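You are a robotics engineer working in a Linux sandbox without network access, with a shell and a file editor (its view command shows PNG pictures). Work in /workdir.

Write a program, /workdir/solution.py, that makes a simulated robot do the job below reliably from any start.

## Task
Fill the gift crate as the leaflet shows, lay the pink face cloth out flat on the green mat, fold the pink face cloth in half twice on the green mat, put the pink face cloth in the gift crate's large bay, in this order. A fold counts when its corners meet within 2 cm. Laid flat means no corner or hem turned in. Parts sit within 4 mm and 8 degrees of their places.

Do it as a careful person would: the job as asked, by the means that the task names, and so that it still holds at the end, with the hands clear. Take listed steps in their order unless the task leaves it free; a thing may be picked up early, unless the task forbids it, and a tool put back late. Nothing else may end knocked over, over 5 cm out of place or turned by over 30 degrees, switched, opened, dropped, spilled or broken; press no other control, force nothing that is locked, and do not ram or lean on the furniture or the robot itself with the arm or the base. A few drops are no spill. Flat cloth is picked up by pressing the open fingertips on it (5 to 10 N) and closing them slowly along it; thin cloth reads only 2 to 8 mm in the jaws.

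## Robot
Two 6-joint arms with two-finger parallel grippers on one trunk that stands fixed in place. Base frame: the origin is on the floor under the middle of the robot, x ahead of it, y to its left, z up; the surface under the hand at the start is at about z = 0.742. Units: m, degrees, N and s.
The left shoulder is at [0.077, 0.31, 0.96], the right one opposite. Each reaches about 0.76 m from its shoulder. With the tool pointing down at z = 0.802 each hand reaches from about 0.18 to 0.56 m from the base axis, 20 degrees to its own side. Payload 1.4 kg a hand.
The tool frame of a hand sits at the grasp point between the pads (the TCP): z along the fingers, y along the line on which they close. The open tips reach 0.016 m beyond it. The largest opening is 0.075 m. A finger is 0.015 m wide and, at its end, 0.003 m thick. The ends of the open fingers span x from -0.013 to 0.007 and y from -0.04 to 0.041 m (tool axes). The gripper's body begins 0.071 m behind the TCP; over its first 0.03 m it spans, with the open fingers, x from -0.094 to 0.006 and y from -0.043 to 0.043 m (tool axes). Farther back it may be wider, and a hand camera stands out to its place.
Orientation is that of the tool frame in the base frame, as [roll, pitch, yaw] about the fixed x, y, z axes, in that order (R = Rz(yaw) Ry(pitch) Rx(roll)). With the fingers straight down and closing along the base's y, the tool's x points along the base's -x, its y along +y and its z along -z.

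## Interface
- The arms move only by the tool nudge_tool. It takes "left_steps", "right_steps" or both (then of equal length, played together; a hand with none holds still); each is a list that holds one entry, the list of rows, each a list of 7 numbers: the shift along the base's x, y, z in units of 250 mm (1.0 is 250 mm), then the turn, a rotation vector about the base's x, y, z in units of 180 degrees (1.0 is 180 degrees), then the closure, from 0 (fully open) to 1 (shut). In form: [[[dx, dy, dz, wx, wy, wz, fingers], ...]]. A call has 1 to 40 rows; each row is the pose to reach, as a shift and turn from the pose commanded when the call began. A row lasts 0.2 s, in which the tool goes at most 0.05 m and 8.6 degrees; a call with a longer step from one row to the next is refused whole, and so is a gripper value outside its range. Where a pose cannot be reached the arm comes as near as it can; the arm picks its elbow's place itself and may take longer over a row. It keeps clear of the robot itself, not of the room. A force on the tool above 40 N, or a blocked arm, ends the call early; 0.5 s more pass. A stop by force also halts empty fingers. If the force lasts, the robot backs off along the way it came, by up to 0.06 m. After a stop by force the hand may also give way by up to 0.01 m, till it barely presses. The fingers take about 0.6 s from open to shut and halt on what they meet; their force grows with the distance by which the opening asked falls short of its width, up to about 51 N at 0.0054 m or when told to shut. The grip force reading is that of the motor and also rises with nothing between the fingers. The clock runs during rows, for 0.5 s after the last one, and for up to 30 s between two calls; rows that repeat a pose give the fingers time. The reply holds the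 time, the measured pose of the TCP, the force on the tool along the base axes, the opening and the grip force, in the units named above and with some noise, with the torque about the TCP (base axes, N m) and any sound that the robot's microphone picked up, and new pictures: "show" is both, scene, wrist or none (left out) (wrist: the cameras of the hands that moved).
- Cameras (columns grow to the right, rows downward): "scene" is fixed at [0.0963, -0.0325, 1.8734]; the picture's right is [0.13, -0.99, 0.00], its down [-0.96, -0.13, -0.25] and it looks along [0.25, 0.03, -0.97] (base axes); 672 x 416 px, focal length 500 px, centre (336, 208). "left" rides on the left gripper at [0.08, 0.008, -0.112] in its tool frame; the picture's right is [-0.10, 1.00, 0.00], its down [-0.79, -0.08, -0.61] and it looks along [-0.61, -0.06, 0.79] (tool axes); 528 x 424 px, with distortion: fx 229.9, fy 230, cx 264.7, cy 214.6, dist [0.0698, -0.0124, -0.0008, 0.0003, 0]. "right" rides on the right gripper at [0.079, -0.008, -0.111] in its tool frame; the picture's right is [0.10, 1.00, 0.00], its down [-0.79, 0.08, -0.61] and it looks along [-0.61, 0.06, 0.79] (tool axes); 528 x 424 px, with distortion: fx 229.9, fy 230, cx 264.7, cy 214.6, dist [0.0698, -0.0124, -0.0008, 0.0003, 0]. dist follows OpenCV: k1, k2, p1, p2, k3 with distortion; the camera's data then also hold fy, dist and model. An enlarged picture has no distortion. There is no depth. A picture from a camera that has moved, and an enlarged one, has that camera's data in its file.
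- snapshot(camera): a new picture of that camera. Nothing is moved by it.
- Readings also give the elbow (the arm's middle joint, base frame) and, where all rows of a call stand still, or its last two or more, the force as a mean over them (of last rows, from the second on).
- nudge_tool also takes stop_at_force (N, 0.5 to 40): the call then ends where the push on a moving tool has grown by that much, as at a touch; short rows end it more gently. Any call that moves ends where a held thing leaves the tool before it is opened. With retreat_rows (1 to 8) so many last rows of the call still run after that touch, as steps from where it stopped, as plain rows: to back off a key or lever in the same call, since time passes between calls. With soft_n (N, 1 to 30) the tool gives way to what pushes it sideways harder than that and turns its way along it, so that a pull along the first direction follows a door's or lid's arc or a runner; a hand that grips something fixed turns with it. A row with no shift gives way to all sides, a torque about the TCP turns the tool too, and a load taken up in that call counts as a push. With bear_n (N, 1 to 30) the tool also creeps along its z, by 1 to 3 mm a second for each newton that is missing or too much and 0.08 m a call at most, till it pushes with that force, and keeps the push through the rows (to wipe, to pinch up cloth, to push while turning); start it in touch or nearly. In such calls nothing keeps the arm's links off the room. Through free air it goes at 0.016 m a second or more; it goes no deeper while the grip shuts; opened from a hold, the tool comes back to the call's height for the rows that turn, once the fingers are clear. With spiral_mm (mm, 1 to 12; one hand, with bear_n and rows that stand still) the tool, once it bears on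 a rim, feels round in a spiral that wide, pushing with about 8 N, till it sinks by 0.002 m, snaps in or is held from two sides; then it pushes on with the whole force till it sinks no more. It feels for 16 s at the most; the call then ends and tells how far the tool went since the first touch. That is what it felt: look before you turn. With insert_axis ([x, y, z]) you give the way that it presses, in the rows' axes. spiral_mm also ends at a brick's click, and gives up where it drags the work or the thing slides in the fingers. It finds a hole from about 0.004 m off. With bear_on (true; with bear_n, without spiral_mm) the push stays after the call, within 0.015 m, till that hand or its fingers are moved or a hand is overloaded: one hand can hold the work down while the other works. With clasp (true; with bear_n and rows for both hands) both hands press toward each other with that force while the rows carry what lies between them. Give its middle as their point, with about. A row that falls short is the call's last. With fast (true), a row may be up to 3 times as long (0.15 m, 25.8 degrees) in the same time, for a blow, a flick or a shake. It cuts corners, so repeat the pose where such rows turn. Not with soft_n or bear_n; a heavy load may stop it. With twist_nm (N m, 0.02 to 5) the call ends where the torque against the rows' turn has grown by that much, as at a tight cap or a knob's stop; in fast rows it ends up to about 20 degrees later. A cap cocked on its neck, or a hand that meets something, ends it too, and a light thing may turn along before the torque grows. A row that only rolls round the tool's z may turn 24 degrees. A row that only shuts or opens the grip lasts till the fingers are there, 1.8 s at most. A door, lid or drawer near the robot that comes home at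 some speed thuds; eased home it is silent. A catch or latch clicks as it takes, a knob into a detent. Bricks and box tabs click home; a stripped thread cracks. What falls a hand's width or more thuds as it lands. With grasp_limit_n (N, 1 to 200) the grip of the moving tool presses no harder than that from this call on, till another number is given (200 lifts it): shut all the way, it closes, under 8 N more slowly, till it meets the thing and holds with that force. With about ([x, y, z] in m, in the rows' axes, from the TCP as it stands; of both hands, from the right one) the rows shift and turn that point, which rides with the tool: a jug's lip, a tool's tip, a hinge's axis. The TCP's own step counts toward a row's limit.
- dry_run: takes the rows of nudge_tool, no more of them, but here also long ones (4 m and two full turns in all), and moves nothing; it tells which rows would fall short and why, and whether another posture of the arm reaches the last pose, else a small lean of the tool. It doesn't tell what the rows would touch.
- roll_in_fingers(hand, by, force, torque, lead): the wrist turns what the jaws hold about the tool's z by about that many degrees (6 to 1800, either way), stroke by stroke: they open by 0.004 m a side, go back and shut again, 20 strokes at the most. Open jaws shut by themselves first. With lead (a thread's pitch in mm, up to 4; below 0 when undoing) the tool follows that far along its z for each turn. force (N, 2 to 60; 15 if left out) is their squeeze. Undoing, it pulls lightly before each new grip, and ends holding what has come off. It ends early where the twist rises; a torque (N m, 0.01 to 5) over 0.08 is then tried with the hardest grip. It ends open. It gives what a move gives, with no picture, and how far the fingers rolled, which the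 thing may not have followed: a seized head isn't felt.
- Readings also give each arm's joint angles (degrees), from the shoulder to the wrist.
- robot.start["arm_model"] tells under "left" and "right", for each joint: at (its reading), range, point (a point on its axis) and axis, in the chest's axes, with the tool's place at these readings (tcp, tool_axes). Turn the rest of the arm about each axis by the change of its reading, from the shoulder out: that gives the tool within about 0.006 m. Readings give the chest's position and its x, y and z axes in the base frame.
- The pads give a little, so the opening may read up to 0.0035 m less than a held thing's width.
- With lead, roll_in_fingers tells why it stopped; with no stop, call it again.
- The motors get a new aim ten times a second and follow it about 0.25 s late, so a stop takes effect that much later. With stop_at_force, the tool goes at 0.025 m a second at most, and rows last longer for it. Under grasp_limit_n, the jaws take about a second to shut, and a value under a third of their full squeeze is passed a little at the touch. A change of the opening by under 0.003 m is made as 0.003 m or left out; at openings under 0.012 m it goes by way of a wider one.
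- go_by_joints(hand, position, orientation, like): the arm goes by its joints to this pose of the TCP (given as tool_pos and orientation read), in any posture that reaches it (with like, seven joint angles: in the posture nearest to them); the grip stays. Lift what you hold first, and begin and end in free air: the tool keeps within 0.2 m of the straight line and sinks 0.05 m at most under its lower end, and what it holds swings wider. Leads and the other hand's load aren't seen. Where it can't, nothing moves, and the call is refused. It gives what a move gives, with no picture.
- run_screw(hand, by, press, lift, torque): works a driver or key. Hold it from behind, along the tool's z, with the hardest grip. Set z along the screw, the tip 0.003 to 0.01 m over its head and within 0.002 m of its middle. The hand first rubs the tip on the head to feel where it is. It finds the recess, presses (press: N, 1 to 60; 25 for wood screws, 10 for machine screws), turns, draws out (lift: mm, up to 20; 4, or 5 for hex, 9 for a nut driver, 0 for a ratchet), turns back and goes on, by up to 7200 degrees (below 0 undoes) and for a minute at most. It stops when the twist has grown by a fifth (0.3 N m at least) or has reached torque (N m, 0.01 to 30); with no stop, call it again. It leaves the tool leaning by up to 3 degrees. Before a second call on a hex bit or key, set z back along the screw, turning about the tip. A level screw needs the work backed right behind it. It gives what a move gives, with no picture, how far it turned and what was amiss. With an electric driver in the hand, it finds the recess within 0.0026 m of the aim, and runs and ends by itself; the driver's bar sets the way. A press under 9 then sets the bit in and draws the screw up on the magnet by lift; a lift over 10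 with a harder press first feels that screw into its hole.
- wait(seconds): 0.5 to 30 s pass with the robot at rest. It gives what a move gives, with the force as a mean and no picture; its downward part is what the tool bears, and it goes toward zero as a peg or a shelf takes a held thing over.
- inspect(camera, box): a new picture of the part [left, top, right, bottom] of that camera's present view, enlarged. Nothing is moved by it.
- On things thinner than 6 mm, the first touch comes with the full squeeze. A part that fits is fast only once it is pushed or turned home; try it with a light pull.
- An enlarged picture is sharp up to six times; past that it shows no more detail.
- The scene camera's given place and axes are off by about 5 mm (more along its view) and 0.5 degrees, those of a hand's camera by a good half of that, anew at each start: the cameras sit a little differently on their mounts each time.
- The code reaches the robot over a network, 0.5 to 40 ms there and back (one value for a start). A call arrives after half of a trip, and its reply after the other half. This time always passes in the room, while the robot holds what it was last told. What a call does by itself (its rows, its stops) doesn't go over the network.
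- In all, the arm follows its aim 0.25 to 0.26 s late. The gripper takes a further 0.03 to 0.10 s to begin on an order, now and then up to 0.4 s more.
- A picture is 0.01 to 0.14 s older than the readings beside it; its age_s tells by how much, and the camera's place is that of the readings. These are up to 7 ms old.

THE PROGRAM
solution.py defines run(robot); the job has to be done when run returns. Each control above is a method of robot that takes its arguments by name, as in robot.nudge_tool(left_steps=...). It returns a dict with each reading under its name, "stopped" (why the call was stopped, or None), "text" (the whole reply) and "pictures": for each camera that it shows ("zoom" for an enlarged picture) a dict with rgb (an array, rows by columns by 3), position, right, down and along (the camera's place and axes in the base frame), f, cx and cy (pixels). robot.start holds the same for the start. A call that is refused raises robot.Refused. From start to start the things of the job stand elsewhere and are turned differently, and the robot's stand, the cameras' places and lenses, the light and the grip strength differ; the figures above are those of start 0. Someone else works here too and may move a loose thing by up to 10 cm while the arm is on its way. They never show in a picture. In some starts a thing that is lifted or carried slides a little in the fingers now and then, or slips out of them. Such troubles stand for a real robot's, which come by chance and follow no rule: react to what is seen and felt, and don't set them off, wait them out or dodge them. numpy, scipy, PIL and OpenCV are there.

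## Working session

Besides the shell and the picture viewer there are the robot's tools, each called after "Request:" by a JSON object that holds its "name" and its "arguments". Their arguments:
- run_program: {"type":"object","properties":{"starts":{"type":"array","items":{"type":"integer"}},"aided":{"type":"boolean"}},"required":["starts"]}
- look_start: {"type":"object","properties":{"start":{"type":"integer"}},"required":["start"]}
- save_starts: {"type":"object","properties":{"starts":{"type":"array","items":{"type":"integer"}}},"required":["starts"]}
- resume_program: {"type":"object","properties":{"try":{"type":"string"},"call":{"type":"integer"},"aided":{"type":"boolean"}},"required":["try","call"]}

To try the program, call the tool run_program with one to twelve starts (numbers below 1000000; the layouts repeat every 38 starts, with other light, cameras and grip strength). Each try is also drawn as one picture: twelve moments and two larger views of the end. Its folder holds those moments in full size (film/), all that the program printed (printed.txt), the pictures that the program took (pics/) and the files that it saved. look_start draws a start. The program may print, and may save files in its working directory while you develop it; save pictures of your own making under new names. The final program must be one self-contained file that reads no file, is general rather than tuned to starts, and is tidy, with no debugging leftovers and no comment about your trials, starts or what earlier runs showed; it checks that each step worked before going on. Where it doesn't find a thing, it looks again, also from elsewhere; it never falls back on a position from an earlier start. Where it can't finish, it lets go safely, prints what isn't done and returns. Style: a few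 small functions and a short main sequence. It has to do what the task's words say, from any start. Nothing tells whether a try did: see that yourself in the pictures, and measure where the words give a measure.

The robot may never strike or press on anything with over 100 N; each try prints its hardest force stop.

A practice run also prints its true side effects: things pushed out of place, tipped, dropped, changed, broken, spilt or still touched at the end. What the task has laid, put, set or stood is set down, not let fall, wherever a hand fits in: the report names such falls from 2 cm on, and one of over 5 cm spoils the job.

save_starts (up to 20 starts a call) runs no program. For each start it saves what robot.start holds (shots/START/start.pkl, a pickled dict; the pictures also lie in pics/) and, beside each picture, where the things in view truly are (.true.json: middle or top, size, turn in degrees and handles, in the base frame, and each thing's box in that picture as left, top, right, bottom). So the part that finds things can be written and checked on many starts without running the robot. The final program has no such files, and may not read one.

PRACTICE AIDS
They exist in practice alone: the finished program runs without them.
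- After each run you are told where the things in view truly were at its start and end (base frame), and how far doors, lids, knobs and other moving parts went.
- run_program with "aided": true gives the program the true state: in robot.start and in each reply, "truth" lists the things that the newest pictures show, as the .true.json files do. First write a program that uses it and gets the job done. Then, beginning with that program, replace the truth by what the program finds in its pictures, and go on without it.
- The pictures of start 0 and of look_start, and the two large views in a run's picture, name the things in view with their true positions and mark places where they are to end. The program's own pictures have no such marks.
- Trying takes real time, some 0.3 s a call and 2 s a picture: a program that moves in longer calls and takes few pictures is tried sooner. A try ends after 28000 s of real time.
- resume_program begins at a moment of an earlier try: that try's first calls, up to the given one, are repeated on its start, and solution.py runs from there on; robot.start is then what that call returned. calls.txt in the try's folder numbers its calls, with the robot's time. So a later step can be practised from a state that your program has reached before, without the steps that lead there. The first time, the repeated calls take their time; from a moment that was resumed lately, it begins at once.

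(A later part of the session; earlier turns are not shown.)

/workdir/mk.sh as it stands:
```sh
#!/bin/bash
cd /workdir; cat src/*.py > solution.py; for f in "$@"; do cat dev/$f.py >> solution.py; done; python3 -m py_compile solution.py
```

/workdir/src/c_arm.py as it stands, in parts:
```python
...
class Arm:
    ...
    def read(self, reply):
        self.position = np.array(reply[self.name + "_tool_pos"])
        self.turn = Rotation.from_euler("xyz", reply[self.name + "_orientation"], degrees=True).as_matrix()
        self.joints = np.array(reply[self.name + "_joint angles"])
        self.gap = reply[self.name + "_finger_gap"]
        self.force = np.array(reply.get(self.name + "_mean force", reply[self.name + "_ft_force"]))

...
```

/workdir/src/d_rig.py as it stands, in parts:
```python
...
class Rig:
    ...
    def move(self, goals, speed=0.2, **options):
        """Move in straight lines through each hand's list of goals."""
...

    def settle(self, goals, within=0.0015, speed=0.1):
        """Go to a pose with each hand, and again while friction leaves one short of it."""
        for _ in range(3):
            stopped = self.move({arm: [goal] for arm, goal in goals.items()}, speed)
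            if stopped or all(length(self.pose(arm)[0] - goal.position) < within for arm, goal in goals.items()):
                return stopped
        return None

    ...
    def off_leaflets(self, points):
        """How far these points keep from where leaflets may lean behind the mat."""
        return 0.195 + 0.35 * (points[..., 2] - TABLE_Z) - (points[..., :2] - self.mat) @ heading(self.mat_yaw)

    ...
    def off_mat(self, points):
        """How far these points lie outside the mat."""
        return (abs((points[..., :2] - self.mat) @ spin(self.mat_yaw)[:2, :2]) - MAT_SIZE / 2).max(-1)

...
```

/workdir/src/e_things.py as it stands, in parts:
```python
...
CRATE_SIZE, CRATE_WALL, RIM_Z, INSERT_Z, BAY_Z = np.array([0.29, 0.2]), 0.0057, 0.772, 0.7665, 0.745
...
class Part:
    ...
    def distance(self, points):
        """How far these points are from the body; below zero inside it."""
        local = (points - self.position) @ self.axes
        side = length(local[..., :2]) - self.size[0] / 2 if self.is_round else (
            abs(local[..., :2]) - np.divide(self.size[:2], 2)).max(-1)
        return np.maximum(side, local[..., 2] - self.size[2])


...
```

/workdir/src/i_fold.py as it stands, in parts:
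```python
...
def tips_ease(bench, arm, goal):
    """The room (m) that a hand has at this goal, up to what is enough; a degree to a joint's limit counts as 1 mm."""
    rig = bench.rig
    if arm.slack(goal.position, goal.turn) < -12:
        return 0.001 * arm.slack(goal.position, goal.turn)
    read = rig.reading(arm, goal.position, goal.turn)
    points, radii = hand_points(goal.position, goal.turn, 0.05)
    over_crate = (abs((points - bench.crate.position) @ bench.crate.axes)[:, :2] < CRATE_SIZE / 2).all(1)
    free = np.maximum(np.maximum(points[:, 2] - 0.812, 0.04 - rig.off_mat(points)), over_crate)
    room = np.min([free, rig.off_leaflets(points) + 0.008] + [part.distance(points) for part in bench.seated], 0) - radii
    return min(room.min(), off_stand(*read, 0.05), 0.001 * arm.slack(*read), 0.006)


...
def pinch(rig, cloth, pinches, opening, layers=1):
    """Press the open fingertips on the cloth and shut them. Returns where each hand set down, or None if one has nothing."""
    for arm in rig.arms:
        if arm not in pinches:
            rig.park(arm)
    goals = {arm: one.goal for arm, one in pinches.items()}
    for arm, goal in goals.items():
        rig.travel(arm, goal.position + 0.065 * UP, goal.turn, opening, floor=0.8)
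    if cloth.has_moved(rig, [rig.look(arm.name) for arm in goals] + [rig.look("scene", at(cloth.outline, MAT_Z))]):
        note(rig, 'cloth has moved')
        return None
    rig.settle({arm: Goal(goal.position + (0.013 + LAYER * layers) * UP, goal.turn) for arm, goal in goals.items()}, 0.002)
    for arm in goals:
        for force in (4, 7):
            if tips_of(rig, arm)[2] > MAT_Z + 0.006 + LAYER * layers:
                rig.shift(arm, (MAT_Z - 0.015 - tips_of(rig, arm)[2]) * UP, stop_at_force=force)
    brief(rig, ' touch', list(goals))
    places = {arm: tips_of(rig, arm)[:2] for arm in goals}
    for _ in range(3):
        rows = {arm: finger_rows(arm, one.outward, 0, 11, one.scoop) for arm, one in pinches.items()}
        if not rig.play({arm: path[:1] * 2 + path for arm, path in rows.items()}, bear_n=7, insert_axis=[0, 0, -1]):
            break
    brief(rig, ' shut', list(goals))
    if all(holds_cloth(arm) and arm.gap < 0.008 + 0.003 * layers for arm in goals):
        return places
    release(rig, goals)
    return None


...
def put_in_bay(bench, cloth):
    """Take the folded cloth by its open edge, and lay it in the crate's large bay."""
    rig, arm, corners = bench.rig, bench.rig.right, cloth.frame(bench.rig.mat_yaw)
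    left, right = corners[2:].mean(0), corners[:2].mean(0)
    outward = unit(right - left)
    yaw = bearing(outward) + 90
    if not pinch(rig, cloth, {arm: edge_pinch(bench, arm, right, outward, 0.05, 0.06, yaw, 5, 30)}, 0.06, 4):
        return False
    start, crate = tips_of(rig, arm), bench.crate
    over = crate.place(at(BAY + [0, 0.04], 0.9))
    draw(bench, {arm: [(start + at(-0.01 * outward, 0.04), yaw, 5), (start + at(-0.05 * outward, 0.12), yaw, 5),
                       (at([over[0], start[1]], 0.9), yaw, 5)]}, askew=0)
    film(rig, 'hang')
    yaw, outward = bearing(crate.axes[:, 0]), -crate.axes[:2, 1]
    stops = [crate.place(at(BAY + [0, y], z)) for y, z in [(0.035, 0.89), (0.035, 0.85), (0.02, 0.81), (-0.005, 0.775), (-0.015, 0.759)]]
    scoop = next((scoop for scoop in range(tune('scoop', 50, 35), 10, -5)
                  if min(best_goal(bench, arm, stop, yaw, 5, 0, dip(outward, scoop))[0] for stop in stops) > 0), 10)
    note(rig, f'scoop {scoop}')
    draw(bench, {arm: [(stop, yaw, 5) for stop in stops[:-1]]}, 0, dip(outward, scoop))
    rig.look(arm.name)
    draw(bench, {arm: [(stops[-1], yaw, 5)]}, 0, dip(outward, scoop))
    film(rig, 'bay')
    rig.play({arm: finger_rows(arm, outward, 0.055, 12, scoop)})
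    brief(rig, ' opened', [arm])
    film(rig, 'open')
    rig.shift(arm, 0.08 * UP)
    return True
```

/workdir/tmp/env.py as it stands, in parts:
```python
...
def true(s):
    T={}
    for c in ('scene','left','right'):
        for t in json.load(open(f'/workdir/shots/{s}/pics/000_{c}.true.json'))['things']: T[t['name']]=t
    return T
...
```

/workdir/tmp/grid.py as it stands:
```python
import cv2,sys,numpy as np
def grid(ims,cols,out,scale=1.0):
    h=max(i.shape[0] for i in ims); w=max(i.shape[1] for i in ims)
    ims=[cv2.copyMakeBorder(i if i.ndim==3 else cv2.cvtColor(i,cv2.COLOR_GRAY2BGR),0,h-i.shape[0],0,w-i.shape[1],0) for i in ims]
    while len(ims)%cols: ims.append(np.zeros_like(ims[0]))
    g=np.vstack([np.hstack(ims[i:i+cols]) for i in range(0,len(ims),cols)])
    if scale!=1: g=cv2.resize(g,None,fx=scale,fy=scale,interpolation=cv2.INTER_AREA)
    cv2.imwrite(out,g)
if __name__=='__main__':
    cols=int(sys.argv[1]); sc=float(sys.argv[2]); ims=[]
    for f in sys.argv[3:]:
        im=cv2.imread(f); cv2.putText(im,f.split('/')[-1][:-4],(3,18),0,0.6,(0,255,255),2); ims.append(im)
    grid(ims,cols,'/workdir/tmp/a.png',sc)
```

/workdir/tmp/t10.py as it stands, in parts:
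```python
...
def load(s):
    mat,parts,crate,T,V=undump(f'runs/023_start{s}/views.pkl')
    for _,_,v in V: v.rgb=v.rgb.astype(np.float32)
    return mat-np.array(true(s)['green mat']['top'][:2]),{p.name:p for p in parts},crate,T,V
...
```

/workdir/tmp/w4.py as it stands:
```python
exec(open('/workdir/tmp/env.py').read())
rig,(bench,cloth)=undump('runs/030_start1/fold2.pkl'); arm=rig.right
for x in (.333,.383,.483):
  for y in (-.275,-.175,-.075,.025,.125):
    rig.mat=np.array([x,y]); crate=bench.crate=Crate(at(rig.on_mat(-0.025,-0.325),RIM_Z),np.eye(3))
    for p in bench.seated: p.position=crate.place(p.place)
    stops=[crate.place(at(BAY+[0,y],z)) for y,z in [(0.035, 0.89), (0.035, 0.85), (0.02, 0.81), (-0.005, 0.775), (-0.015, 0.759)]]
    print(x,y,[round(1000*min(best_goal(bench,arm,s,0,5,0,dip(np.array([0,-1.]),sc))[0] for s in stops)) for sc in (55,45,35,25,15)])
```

```bash
cd /workdir && cat src/g_parts.py dev/p1.py
```

```text
# ---------------------------------------------------------------- filling the crate

PAD = np.array([-0.002, 0.0, 0.008])  # the middle of the finger pads, in tool axes
ROOMY = 0.018


@dataclass
class Grasp:
    """A tool's pose in a part's frame, and the opening with which it comes and goes."""
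    offset: np.ndarray
    turn: np.ndarray
    opening: float

    def on(self, position, axes):
        return position + axes @ self.offset, axes @ self.turn


@dataclass
class Plan:
    """How a hand takes a part, where it stands it, and how much room (m) that leaves."""
    score: float
    arm: Arm
    grasp: Grasp
    held: Grasp
    position: np.ndarray
    axes: np.ndarray


def grasps(part, leans):
    """Ways to take a standing part, cheapest first: the cost, the grasp as the fingers close, and as they then hold it."""
    found = []
    for lean, spare in itertools.product(leans, (0.024, 0.013)):
        opening = min(part.size[0] + spare, OPEN)
        if part.is_round:
            ways = itertools.product(np.arange(0, 360, 15 if lean < 45 else 7.5), [0], [0], [0] if lean < 45 else [0, -0.006])
        elif len(leans) > 1 and opening == OPEN:
            ways = itertools.product((90, -90), (0, -12, 12, -22, 22), (0, -12, 12), (0, -0.02, 0.02))
        else:
            ways = itertools.product((90, -90), [0], [0], [0])
        for yaw, askew, roll, along in ways:
            turn = fingers_down(yaw, lean)
            held = Grasp(at(along * heading(yaw), part.grip) - turn @ PAD, turn, opening)
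            twist = spin(askew) @ rot(np.radians(roll) * at(heading(yaw), 0))
            pad = held.offset + turn @ PAD
            closing = Grasp(pad - twist @ turn @ PAD, twist @ turn, opening)
            cost = (1e-4 * abs(lean) + 2e-4 * abs(askew) + 5e-4 * abs(roll) + 0.2 * (0.024 - spare)
                    + abs(along) * (0.7 if part.is_round else 0.1))
            found.append((cost, closing, held))
    return sorted(found, key=lambda way: way[0])


def ease(bench, arm, part, grasp, position, axes):
    """The room (m) that a hand has for this grasp of a part at this pose, less a toll for nearing the joints' limits."""
    tool, turn = grasp.on(position, axes)
    if arm.slack(tool, turn) < -8:
        return -1.0
    read = bench.rig.reading(arm, tool, turn)
    slack = min(arm.slack(*read), arm.slack(read[0] + 0.04 * UP, read[1]))
    points, radii = hand_points(tool, turn, grasp.opening)
    room = min((bench.room(points + np.multiply.outer([0, 0.02, 0.045], UP)[:, None], part) - radii).min(),
               2 * ((points[:, 2] - radii).min() - TABLE_Z) + 0.006, 0.7 * off_stand(*read, grasp.opening) + 0.002, ROOMY)
    return room - 0.0007 * max(9 - slack, 0) - 0.004 * max(-slack, 0) - 1e-5 * abs(arm.inverse(*read)[6])


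def best_plan(bench, arm, part, leans, position, yaws):
    """The easiest way for a hand to take a part and stand it at a position, turned to one of these yaws."""
    best, known = Plan(-1.0, arm, None, None, position, None), {}
    for cost, closing, held in grasps(part, leans):
        if ROOMY - cost <= best.score:
            break
        taking = ease(bench, arm, part, closing, part.position, level(part.axes))
        for axes in map(spin, yaws if taking - cost > best.score else []):
            key = np.rint(1000 * np.r_[(axes @ held.turn).ravel(), axes @ held.offset, held.opening]).astype(int).tobytes()
            if key not in known:
                known[key] = ease(bench, arm, part, held, position, axes)
            score = min(taking, known[key]) - cost + 0.2 * (max(taking, known[key]) - ROOMY)
            if score > best.score:
                best = Plan(score, arm, closing, held, position, axes)
    return best


def crate_plan(bench, part):
    """How the right hand puts a part in its place."""
    yaws = bearing(bench.crate.axes[:, 0]) + np.arange(0, 360, 15 if part.is_round else 180)
    return best_plan(bench, bench.rig.right, part, [0], bench.crate.place(part.place), yaws)


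def relay_places(bench, part):
    """Level, free places that both hands reach, the roomiest first."""
    rig = bench.rig
    points = grid(np.array([0.4, 0.0]), 0.3, 0.015).reshape(-1, 2)
    beyond = rig.off_mat(points)
    points = at(points, np.where(beyond < 0, MAT_Z, TABLE_Z))
    right, left = (length(points[:, :2] - arm.base[:2]) for arm in (rig.right, rig.left))
    score = (np.minimum(bench.room(points + 0.004 * UP, part), max(part.size[:2]) / 2 + 0.03)
             - 0.15 * np.maximum(left - 0.45, 0) - np.maximum(right - 0.45, 0) - 0.5 * np.maximum(0.25 - points[:, 0], 0)
             - (abs(beyond) < max(part.size[:2]) / 2 + 0.004) - 0.001 * (left + right))
    places = []
    for i in np.argsort(-score)[:150]:
        if all(length(points[i] - place) > 0.04 for place in places):
            places.append(points[i])
    return places[:4]


def relay_plan(bench, part):
    """How the left hand brings a part to where the right hand can take it."""
    plans = []
    for place in relay_places(bench, part):
        yaws = bearing(part.axes[:, 0]) + np.arange(0, 360, 15)
        if not part.is_round:
            grasp = [held for _, _, held in grasps(part, [0])]
            eases = np.array([max(ease(bench, bench.rig.right, part, one, place, spin(yaw)) for one in grasp) for yaw in yaws])
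            yaws = yaws[eases > eases.max() - 0.003]
        plans.append(best_plan(bench, bench.rig.left, part, (-10, 0, 10, 20, 30, 38, 45, 50, 54, 58), place, yaws))
        if plans[-1].score > 0.008:
            break
    return max(plans, key=lambda plan: plan.score)


def lower(rig, arm, depth, force=5):
    """Go straight down till the hand meets something. Returns how much of the depth is left."""
    end = arm.position - depth * UP
    for limit in (force, 2 * force):
        start = arm.position[2]
        stopped = rig.shift(arm, end - arm.position, stop_at_force=limit)
        if not stopped or arm.position[2] - end[2] < 0.004 or start - arm.position[2] < 0.001:
            break
    return arm.position[2] - end[2]


def holds(arm, part):
    return abs(arm.gap - part.size[0] + 0.002) < 0.006


def let_go(rig, arm, opening, rise):
    rig.fingers(arm, opening, rows=3)
    rig.shift(arm, rise * UP)


def take(bench, part, plan):
    """Pick a part up. Returns how it sits in the hand, or None if it was missed or has been moved."""
    rig, arm, grasp = bench.rig, plan.arm, plan.grasp
    expected, axes, rise = part.position, level(part.axes), part.size[2] - part.grip + 0.04
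    rig.park(rig.other(arm))
    rig.travel(arm, *grasp.on(expected + rise * UP, axes), grasp.opening)
    view = rig.look(arm.name)
    there = bench.refit(view, part)
    note(rig, f'hover {there} {mm(part.position - expected)}', view, part)
    if not there or length(part.position - expected) > 0.015:
        part.position = None
        spot(part, [bench.apart_from(view, part)], expected, 0.13)
        return None
    axes = axes if part.is_round else level(part.axes)
    tool, turn = grasp.on(part.position, axes)
    rig.settle({arm: Goal(tool + (rise - 0.025) * UP, turn)}, 0.002)
    rig.go(arm, tool, turn, stop_at_force=8)
    short = rig.pose(arm)[0][2] - tool[2]
    if short > 0.004:
        short = lower(rig, arm, short, 8)
    note(rig, 'down %s' % mm(rig.pose(arm)[0] - tool), None, None)
    if short < 0.007:
        rig.fingers(arm, 0, rows=4)
    if not holds(arm, part) or arm.opening > 0:
        let_go(rig, arm, grasp.opening, rise)
        return None
    now, now_turn = rig.pose(arm)
    offset = plan.held.offset + plan.held.turn @ ((now - tool) @ turn * [1, 0, 1])
    return Grasp(offset, plan.held.turn, grasp.opening)


def in_hand(rig, arm, part, grasp):
    """Take a held part's pose from the hand's."""
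    tool, turn = rig.pose(arm)
    part.axes = turn @ grasp.turn.T
    part.position = tool - part.axes @ grasp.offset


def look_at_held(bench, arm, part, grasp, enlarged=False):
    """A view of a held part, which gets the pose that this grasp gives it."""
    in_hand(bench.rig, arm, part, grasp)
    frame = block(np.add(part.size[:2], 0.03), 0, part.size[2]) @ part.axes.T + part.position
    view = bench.rig.look(arm.name, frame if enlarged else None)
    if not holds(arm, part):
        raise Trouble(f"the {part.name} slipped out of the fingers")
    in_hand(bench.rig, arm, part, grasp)
    return view


def measured_hold(bench, arm, part, grasp):
    """The grasp as an enlarged picture shows it."""
    view = bench.apart_from(look_at_held(bench, arm, part, grasp, enlarged=True), part)
    found, fit = fit_part(view, part, LOOSE * ([1, 1, 1, 0.05, 0.05, 0.01] if part.is_round else 1))
    for spread in (LOOSE, 3 * LOOSE):
        slid, better = fit_part(view, part, spread) if fit.score < 0.85 else (found, fit)
        if better.score > fit.score + 0.12:
            found, fit = slid, better
    if is_shown(view, found, fit):
        part.position, part.axes = found.position, found.axes
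    tool, turn = bench.rig.pose(arm)
    new = Grasp(part.axes.T @ (tool - part.position), part.axes.T @ turn, grasp.opening)
    part.fit = fit
    note(bench.rig, f'held {mm(new.offset - grasp.offset)} {np.degrees(rotvec(new.turn @ grasp.turn.T)).round(1)}', view, part)
    return new


def carry(bench, arm, part, grasp, position, axes):
    """Take a held part over everything on the table to this pose."""
    tool, turn = grasp.on(position, axes)
    hang = position[2] - lowest(tool, turn)
    bench.rig.travel(arm, tool, turn, floor=SAFE_Z - min(hang, 0), speed=0.18)


def stand(bench, part, plan, grasp):
    """Set a held part down on the table."""
    rig, arm = bench.rig, plan.arm
    axes = level(plan.axes @ plan.held.turn @ grasp.turn.T)
    carry(bench, arm, part, grasp, plan.position + 0.03 * UP, axes)
    grasp = measured_hold(bench, arm, part, grasp)
    rig.settle({arm: Goal(*grasp.on(plan.position + 0.01 * UP, axes))}, 0.002)
    left = lower(rig, arm, 0.015)
    tool, turn = rig.pose(arm)
    part.axes = level(turn @ grasp.turn.T)
    part.position = at(tool - part.axes @ grasp.offset, plan.position[2])
    note(rig, f'stood left {left:.4f}', None, part)
    let_go(rig, arm, grasp.opening, part.size[2] - part.grip + 0.03)


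def aim(bench, arm, part, grasp):
    """Look at a held part over its place. Returns its way there, or None if it has slid in the fingers."""
    view = look_at_held(bench, arm, part, grasp)
    if not (bench.refit_crate(view, 0.003) or bench.refit_crate(view, 0.02)):
        raise Trouble("the crate is not where it was")
    way = bench.crate.place(part.place) - part.position
    note(bench.rig, f' aim {mm(way)} crate {bench.fit.met.sum()} {bench.fit.share:.2f} z {bench.crate.position[2]:.4f} f {arm.force.round(0)}', None, None)
    return None if bench.has_left(view, part, FIXED) else way


def lower_in(bench, arm, part, grasp, yaw):
    """Lower a held part into its place, correcting by sight on the way down. Returns whether it is home."""
    rig, depth = bench.rig, max(INSERT_Z - part.place[2], 0)
    for height in (0.02, 0.006, 0.003, 0.003, 0.003, 0.003):
        axes = bench.crate.axes @ spin(yaw) if height > 0.003 else part.axes
        tool, turn = grasp.on(bench.crate.place(part.place) + (depth + height) * UP, axes)
        rig.move({arm: [Goal(tool + max(height, 0.005) * UP, turn), Goal(tool)]}, 0.1,
                 **({"stop_at_force": 12} if height < 0.02 else {}))
        way = aim(bench, arm, part, grasp)
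        if way is None:
            return False
        if -way[2] < depth + 0.007 and length(way[:2]) < (0.0007 if depth else 0.0015):
            break
    for _ in range(3):
        before = way[2]
        rig.shift(arm, way * [0.5, 0.5, 1] - 0.001 * UP, stop_at_force=10)
        way = aim(bench, arm, part, grasp)
        if way is None or way[2] > -0.001 or way[2] < before + 0.001:
            break
    return way is not None and way[2] > -0.0055 and length(way[:2]) < 0.003


def insert(bench, part, plan, grasp):
    """Put a held part in its place in the crate."""
    rig, arm = bench.rig, plan.arm
    yaw = bearing((plan.axes @ plan.held.turn @ grasp.turn.T)[:, 0]) - bearing(bench.crate.axes[:, 0])
    yaw = yaw if part.is_round else 180 * round(yaw / 180)
    for _ in range(4):
        carry(bench, arm, part, grasp, bench.crate.place(part.place + [0.09, 0, 0.05]), bench.crate.axes @ spin(yaw))
        grasp = measured_hold(bench, arm, part, grasp)
        if lower_in(bench, arm, part, grasp, yaw):
            break
    let_go(rig, arm, min(grasp.opening, part.size[0] + 0.01), part.size[2] - part.grip + 0.03)


def is_seated(bench, arm, part):
    """Whether the hand's camera shows a part in its place."""
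    view = bench.rig.look(arm.name)
    bench.refit_crate(view)
    part.position, part.axes = bench.crate.place(part.place), bench.crate.axes
    return not bench.has_left(view, part, (0.001, 0.001, 0.0007, 0.5, 0.5, 1))


def make_room_at_crate(bench):
    """Where the crate stands too close to the robot for the hand to fit in between, ease it a little farther off."""
    rig, arm, moved = bench.rig, bench.rig.right, 0.0
    for _ in range(3):
        turn = bench.crate.axes @ fingers_down(-90)
        lack = 0.006 - off_stand(*rig.reading(arm, bench.crate.place(at(POCKET, 0.78)), turn), 0.068)
        if lack < 0.002 or moved > 0.033:
            return
        before, ahead = bench.crate.position, bench.crate.axes[:, 0]
        start = bench.crate.place(np.array([0.112, 0, 0.757 + TIP]))
        rig.park(rig.left)
        rig.travel(arm, start + 0.03 * UP, bench.crate.axes @ fingers_down(0), 0.05)
        if not bench.refit_crate(rig.look(arm.name), 0.01):
            return
        push = min(lack + 0.004, 0.038 - moved)
        start = bench.crate.place(np.array([0.112, 0, 0.757 + TIP]))
        rig.go(arm, start, stop_at_force=10)
        rig.go(arm, start + (0.016 + push) * ahead, stop_at_force=15)
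        rig.move({arm: [Goal(start + push * ahead), Goal(start + push * ahead + 0.06 * UP - 0.05 * ahead)]}, 0.1)
        bench.crate.position = before + push * ahead
        ok = bench.refit_crate(rig.look(arm.name), 0.01)
        moved += (bench.crate.position - before) @ ahead
        note(rig, f'crate lack {lack:.4f} moved {moved:.4f} {ok}', None, None)


def put_in_crate(bench, part):
    """One step on a part's way: to where the right hand reaches it, or from there into its place."""
    plan = crate_plan(bench, part)
    direct = plan.score > 0.004 or (plan.score > -0.01 and bench.rig.right.distance(part.position) < 0.47)
    if not direct:
        plan = relay_plan(bench, part)
    note(bench.rig, f'PLAN {part.name} {plan.arm.name} {plan.score:.4f} at {mm(plan.position)} ' + (plan.grasp and f'yaw {bearing(-(part.axes @ plan.grasp.turn)[:, 0]):.0f}->{bearing(-(plan.axes @ plan.grasp.turn)[:, 0]):.0f} lean {np.degrees(np.arccos(-plan.grasp.turn[2, 2])):.0f} gap {plan.grasp.opening}' or ''), None, None)
    if plan.grasp is None:
        raise Trouble(f"the {part.name} is out of reach")
    grasp = take(bench, part, plan)
    if grasp and direct:
        insert(bench, part, plan, grasp)
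        if is_seated(bench, plan.arm, part):
            bench.seated.append(part)
    elif grasp:
        stand(bench, part, plan, grasp)


def fill_crate(bench):
    bench.survey(bench.parts)
    make_room_at_crate(bench)
    for part in bench.parts:
        for attempt in range(6):
            if part.position is None:
                bench.survey([other for other in bench.parts if other not in bench.seated], attempt)
            elif part not in bench.seated:
                put_in_crate(bench, part)
        if part not in bench.seated:
            raise Trouble(f"the {part.name} is not in its place")
def run(robot):
    rig=Rig(Spy(robot)); find_mat(rig); rig.look('scene'); bench=Bench(rig)
    try: fill_crate(bench)
    except Trouble as t: print('TROUBLE',t)
    rig.park(rig.right); bench.maps=[]; save_state(rig,'filled',bench)
```

```bash
cd /workdir && cat tmp/env.py && python3 - <<'E'
import json,glob,numpy as np
for s in (0,5,8,13,33):
    T={}
    for f in glob.glob(f'shots/{s}/pics/*.true.json'):
        d=json.load(open(f))
        for t in (d if isinstance(d,list) else d.get('things',[])): T[t['name']]=t
    mat=np.array(T['green mat']['top'][:2])
    print(s,mat)
    for n,t in T.items():
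        c=t.get('centre') or t.get('top')
        if c: print('   ',n,(np.array(c[:2])-mat).round(3),c[2],t.get('size'))
E
```

```text
import glob,json,sys,pickle
sys.path.insert(0,'/workdir/tmp')
for f in sorted(glob.glob('/workdir/src/*.py')): exec(compile(open(f).read(),f,'exec'))
exec(open('/workdir/dev/dbg.py').read())
from grid import grid as montage
def true(s):
    T={}
    for c in ('scene','left','right'):
        for t in json.load(open(f'/workdir/shots/{s}/pics/000_{c}.true.json'))['things']: T[t['name']]=t
    return T
def bgr(v): return np.ascontiguousarray(v.rgb[:,:,::-1]).clip(0,255).astype(np.uint8)
def dots(im,P,col=(0,255,0),r=1):
    for p in np.reshape(P,(-1,2)):
        if abs(p).max()<5000: cv2.circle(im,tuple(np.rint(p*16).astype(int)),int(r*16),col,-1,cv2.LINE_AA,4)
    return im
def survey(s):
    rig,V=undump(f'/workdir/runs/019_start{s}/survey.pkl'); m=at(rig.mat,MAT_Z)
    for c,v,j in V: v.rgb=v.rgb.astype(np.float32); v.position=m+(v.position-m)*1.0102
    T=true(s); off=rig.mat-(np.array(T["gift crate's large bay"]['top'][:2])+[-0.019,0.325])
    return rig,V,T,off
0 [ 0.433 -0.075]
    soap dish [-0.164  0.242] 0.751 [0.085, 0.056, 0.023]
    round soap [0.123 0.248] 0.752 [0.052, 0.052, 0.024]
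    bath oil vial [0.026 0.315] 0.776 [0.024, 0.024, 0.072]
    salt jar [0.159 0.371] 0.773 [0.042, 0.042, 0.066]
    pink face cloth [ 0.019 -0.031] 0.763 None
    green mat [0. 0.] 0.742 [0.406, 0.376]
    gift crate's large bay [ 0.019 -0.325] 0.745 [0.188, 0.19]
    yellow cap [-0.08   0.384] 0.753 [0.016, 0.016, 0.018]
    green cap [-0.039  0.425] 0.753 [0.016, 0.016, 0.018]
    pink cap [-0.039  0.466] 0.753 [0.016, 0.016, 0.018]
    cap tray [-0.08   0.425] 0.744 [0.15, 0.15, 0.009]
5 [ 0.433 -0.075]
    soap dish [-0.126  0.228] 0.753 [0.085, 0.056, 0.023]
    round soap [-0.011  0.292] 0.752 [0.052, 0.052, 0.024]
    bath oil vial [-0.095  0.317] 0.776 [0.024, 0.024, 0.072]
    salt jar [0.133 0.296] 0.773 [0.042, 0.042, 0.066]
    pink face cloth [ 0.003 -0.005] 0.763 None
    green mat [0. 0.] 0.742 [0.406, 0.376]
    gift crate's large bay [ 0.019 -0.325] 0.745 [0.188, 0.19]
    green cap [-0.08   0.467] 0.753 [0.016, 0.016, 0.018]
    yellow cap [-0.122  0.467] 0.753 [0.016, 0.016, 0.018]
    pink cap [-0.122  0.425] 0.753 [0.016, 0.016, 0.018]
    cap tray [-0.08   0.425] 0.744 [0.15, 0.15, 0.009]
8 [ 0.483 -0.025]
    soap dish [-0.076  0.229] 0.753 [0.085, 0.056, 0.023]
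    round soap [0.273 0.15 ] 0.752 [0.052, 0.052, 0.024]
    bath oil vial [0.013 0.293] 0.776 [0.024, 0.024, 0.072]
    salt jar [0.084 0.256] 0.773 [0.042, 0.042, 0.066]
    pink face cloth [-0.012 -0.009] 0.761 None
    green mat [0. 0.] 0.742 [0.406, 0.376]
    gift crate's large bay [ 0.019 -0.325] 0.745 [0.188, 0.19]
    yellow cap [-0.08   0.384] 0.753 [0.016, 0.016, 0.018]
    pink cap [-0.039  0.466] 0.753 [0.016, 0.016, 0.018]
    green cap [-0.039  0.425] 0.753 [0.016, 0.016, 0.018]
    cap tray [-0.08   0.425] 0.744 [0.15, 0.15, 0.009]
13 [0.333 0.075]
    soap dish [-0.137  0.238] 0.753 [0.085, 0.056, 0.023]
    round soap [-0.003  0.267] 0.752 [0.052, 0.052, 0.024]
    bath oil vial [0.093 0.233] 0.776 [0.024, 0.024, 0.072]
    salt jar [0.179 0.306] 0.773 [0.042, 0.042, 0.066]
    pink face cloth [0.01 0.06] 0.763 None
    green mat [0. 0.] 0.742 [0.406, 0.376]
    gift crate's large bay [ 0.019 -0.325] 0.745 [0.188, 0.19]
    pink cap [-0.039  0.466] 0.753 [0.016, 0.016, 0.018]
    yellow cap [-0.08   0.384] 0.753 [0.016, 0.016, 0.018]
    green cap [-0.039  0.425] 0.753 [0.016, 0.016, 0.018]
    cap tray [-0.08   0.425] 0.744 [0.15, 0.15, 0.009]
33 [ 0.383 -0.275]
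    soap dish [-0.141  0.258] 0.751 [0.085, 0.056, 0.023]
    round soap [-0.035  0.256] 0.752 [0.052, 0.052, 0.024]
    bath oil vial [0.303 0.183] 0.776 [0.024, 0.024, 0.072]
    salt jar [0.106 0.293] 0.773 [0.042, 0.042, 0.066]
    pink face cloth [0.021 0.057] 0.763 None
    green mat [0. 0.] 0.742 [0.406, 0.376]
    gift crate's large bay [ 0.019 -0.325] 0.745 [0.188, 0.19]
    lip balm display [0.03  0.625] 0.782 [0.16, 0.162, 0.085]
    mint lip balm [-0.061  0.779] 0.776 [0.015, 0.015, 0.062]
    rose lip balm [-0.015  0.779] 0.776 [0.015, 0.015, 0.062]
    green cap [-0.08   0.466] 0.753 [0.016, 0.016, 0.018]
    pink cap [-0.039  0.466] 0.753 [0.016, 0.016, 0.018]
    yellow cap [-0.08   0.425] 0.753 [0.016, 0.016, 0.018]
    honey lip balm [-0.061  0.825] 0.776 [0.015, 0.015, 0.062]
```

```bash
cd /workdir && ls runs/030_start1 | head -40; python3 tmp/grid.py 2 0.75 shots/0/pics/000_scene.png shots/5/pics/000_scene.png shots/1/pics/000_scene.png shots/33/pics/000_scene.png
```

```text
c022.pkl
c022.png
c057.pkl
c057.png
c097.pkl
c097.png
c132.pkl
c132.png
c163.pkl
c163.png
calls.txt
film
film.png
flat.pkl
fold1.pkl
fold2.pkl
log.txt
pics
printed.txt
s01_open.png
s02_fold1.png
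s03_open.png
s04_fold2.png
s05_open.png
s06_hang.png
s07_bay.png
s08_open.png
solution.py
```

View /workdir/tmp/a.png

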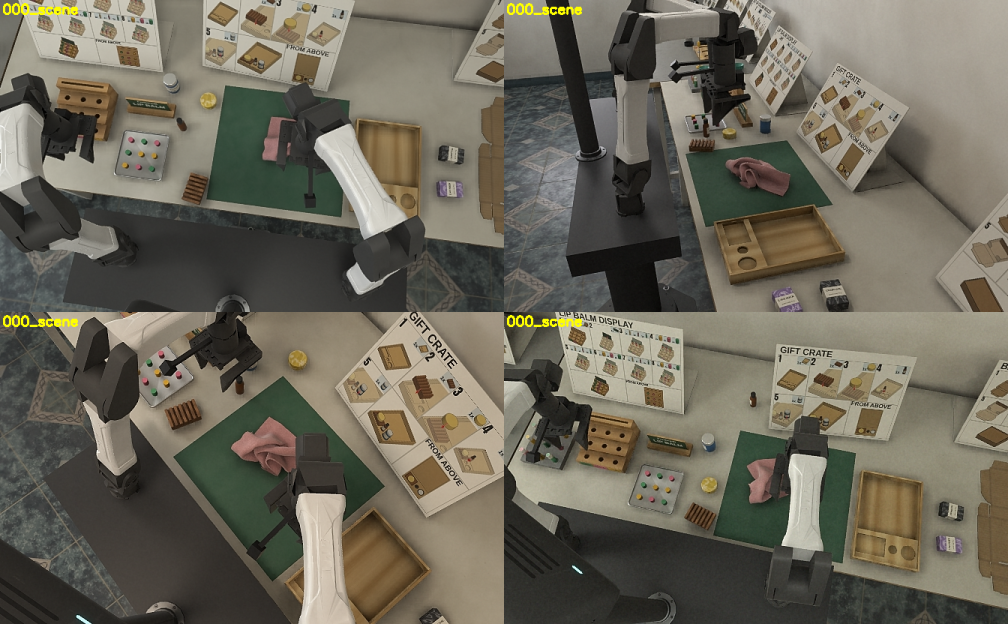

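```bash
cd /workdir && python3 - <<'E'
import re
p='src/i_fold.py'; s=open(p).read()
s=s.replace('''    over_crate = (abs((points - bench.crate.position) @ bench.crate.axes)[:, :2] < CRATE_SIZE / 2).all(1)
    free = np.maximum(np.maximum(points[:, 2] - 0.812, 0.04 - rig.off_mat(points)), over_crate)
    room = np.min([free, rig.off_leaflets(points) + 0.008] + [part.distance(points) for part in bench.seated], 0) - radii
''','''    off_crate = (abs((points - bench.crate.position) @ bench.crate.axes)[:, :2] - CRATE_SIZE / 2).max(1)
    free = np.maximum(points[:, 2] - 0.812, 0.045 - np.minimum(rig.off_mat(points), off_crate))
    walls = np.maximum(abs(off_crate + CRATE_WALL / 2) - CRATE_WALL / 2, points[:, 2] - RIM_Z)
    room = np.min([free, walls, rig.off_leaflets(points) + 0.008] + [part.distance(points) for part in bench.seated], 0) - radii
''')
s=s.replace('''goal.turn) for arm, goal in goals.items()}, 0.002)
    for arm in goals:''','''goal.turn) for arm, goal in goals.items()}, 0.002,
               stop_at_force=15)
    for arm in goals:''')
open(p,'w').write(s)
p='src/d_rig.py'; s=open(p).read()
s=s.replace('''    def settle(self, goals, within=0.0015, speed=0.1):''','''    def settle(self, goals, within=0.0015, speed=0.1, **options):''')
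s=s.replace('''stopped = self.move({arm: [goal] for arm, goal in goals.items()}, speed)''','''stopped = self.move({arm: [goal] for arm, goal in goals.items()}, speed, **options)''')
open(p,'w').write(s)
E
python3 tmp/w4.py && ./mk.sh dbg c2
```

```text
0.333 -0.275 [-21, -17, -12, 5, 6]
0.333 -0.175 [-16, 0, 6, 6, 6]
0.333 -0.075 [-10, 1, 6, 6, 6]
0.333 0.025 [-6, 1, 6, 6, 6]
0.333 0.125 [-6, 1, 6, 6, 6]
0.383 -0.275 [-20, -16, -15, -4, 5]
0.383 -0.175 [-19, -8, 5, 6, 6]
0.383 -0.075 [-14, 1, 6, 6, 6]
0.383 0.025 [-6, 1, 6, 6, 6]
0.383 0.125 [-6, 1, 6, 6, 6]
0.483 -0.275 [-21, -16, -14, -14, -9]
0.483 -0.175 [-20, -15, -12, -4, 5]
0.483 -0.075 [-17, -6, 5, 6, 6]
0.483 0.025 [-14, 1, 6, 6, 6]
0.483 0.125 [-10, 1, 6, 6, 6]
```

```bash
cd /workdir && sed -i "s/tune('scoop', 50, 35)/tune('scoop', 45, 30)/; s/\[(0.035, 0.89), (0.035, 0.85), (0.02, 0.81), (-0.005, 0.775), (-0.015, 0.759)\]/[(0.04, 0.89), (0.04, 0.85), (0.025, 0.81), (0.002, 0.775), (-0.008, 0.759)]/" src/i_fold.py && ./mk.sh dbg c2 && echo ok
```

```text
ok
```

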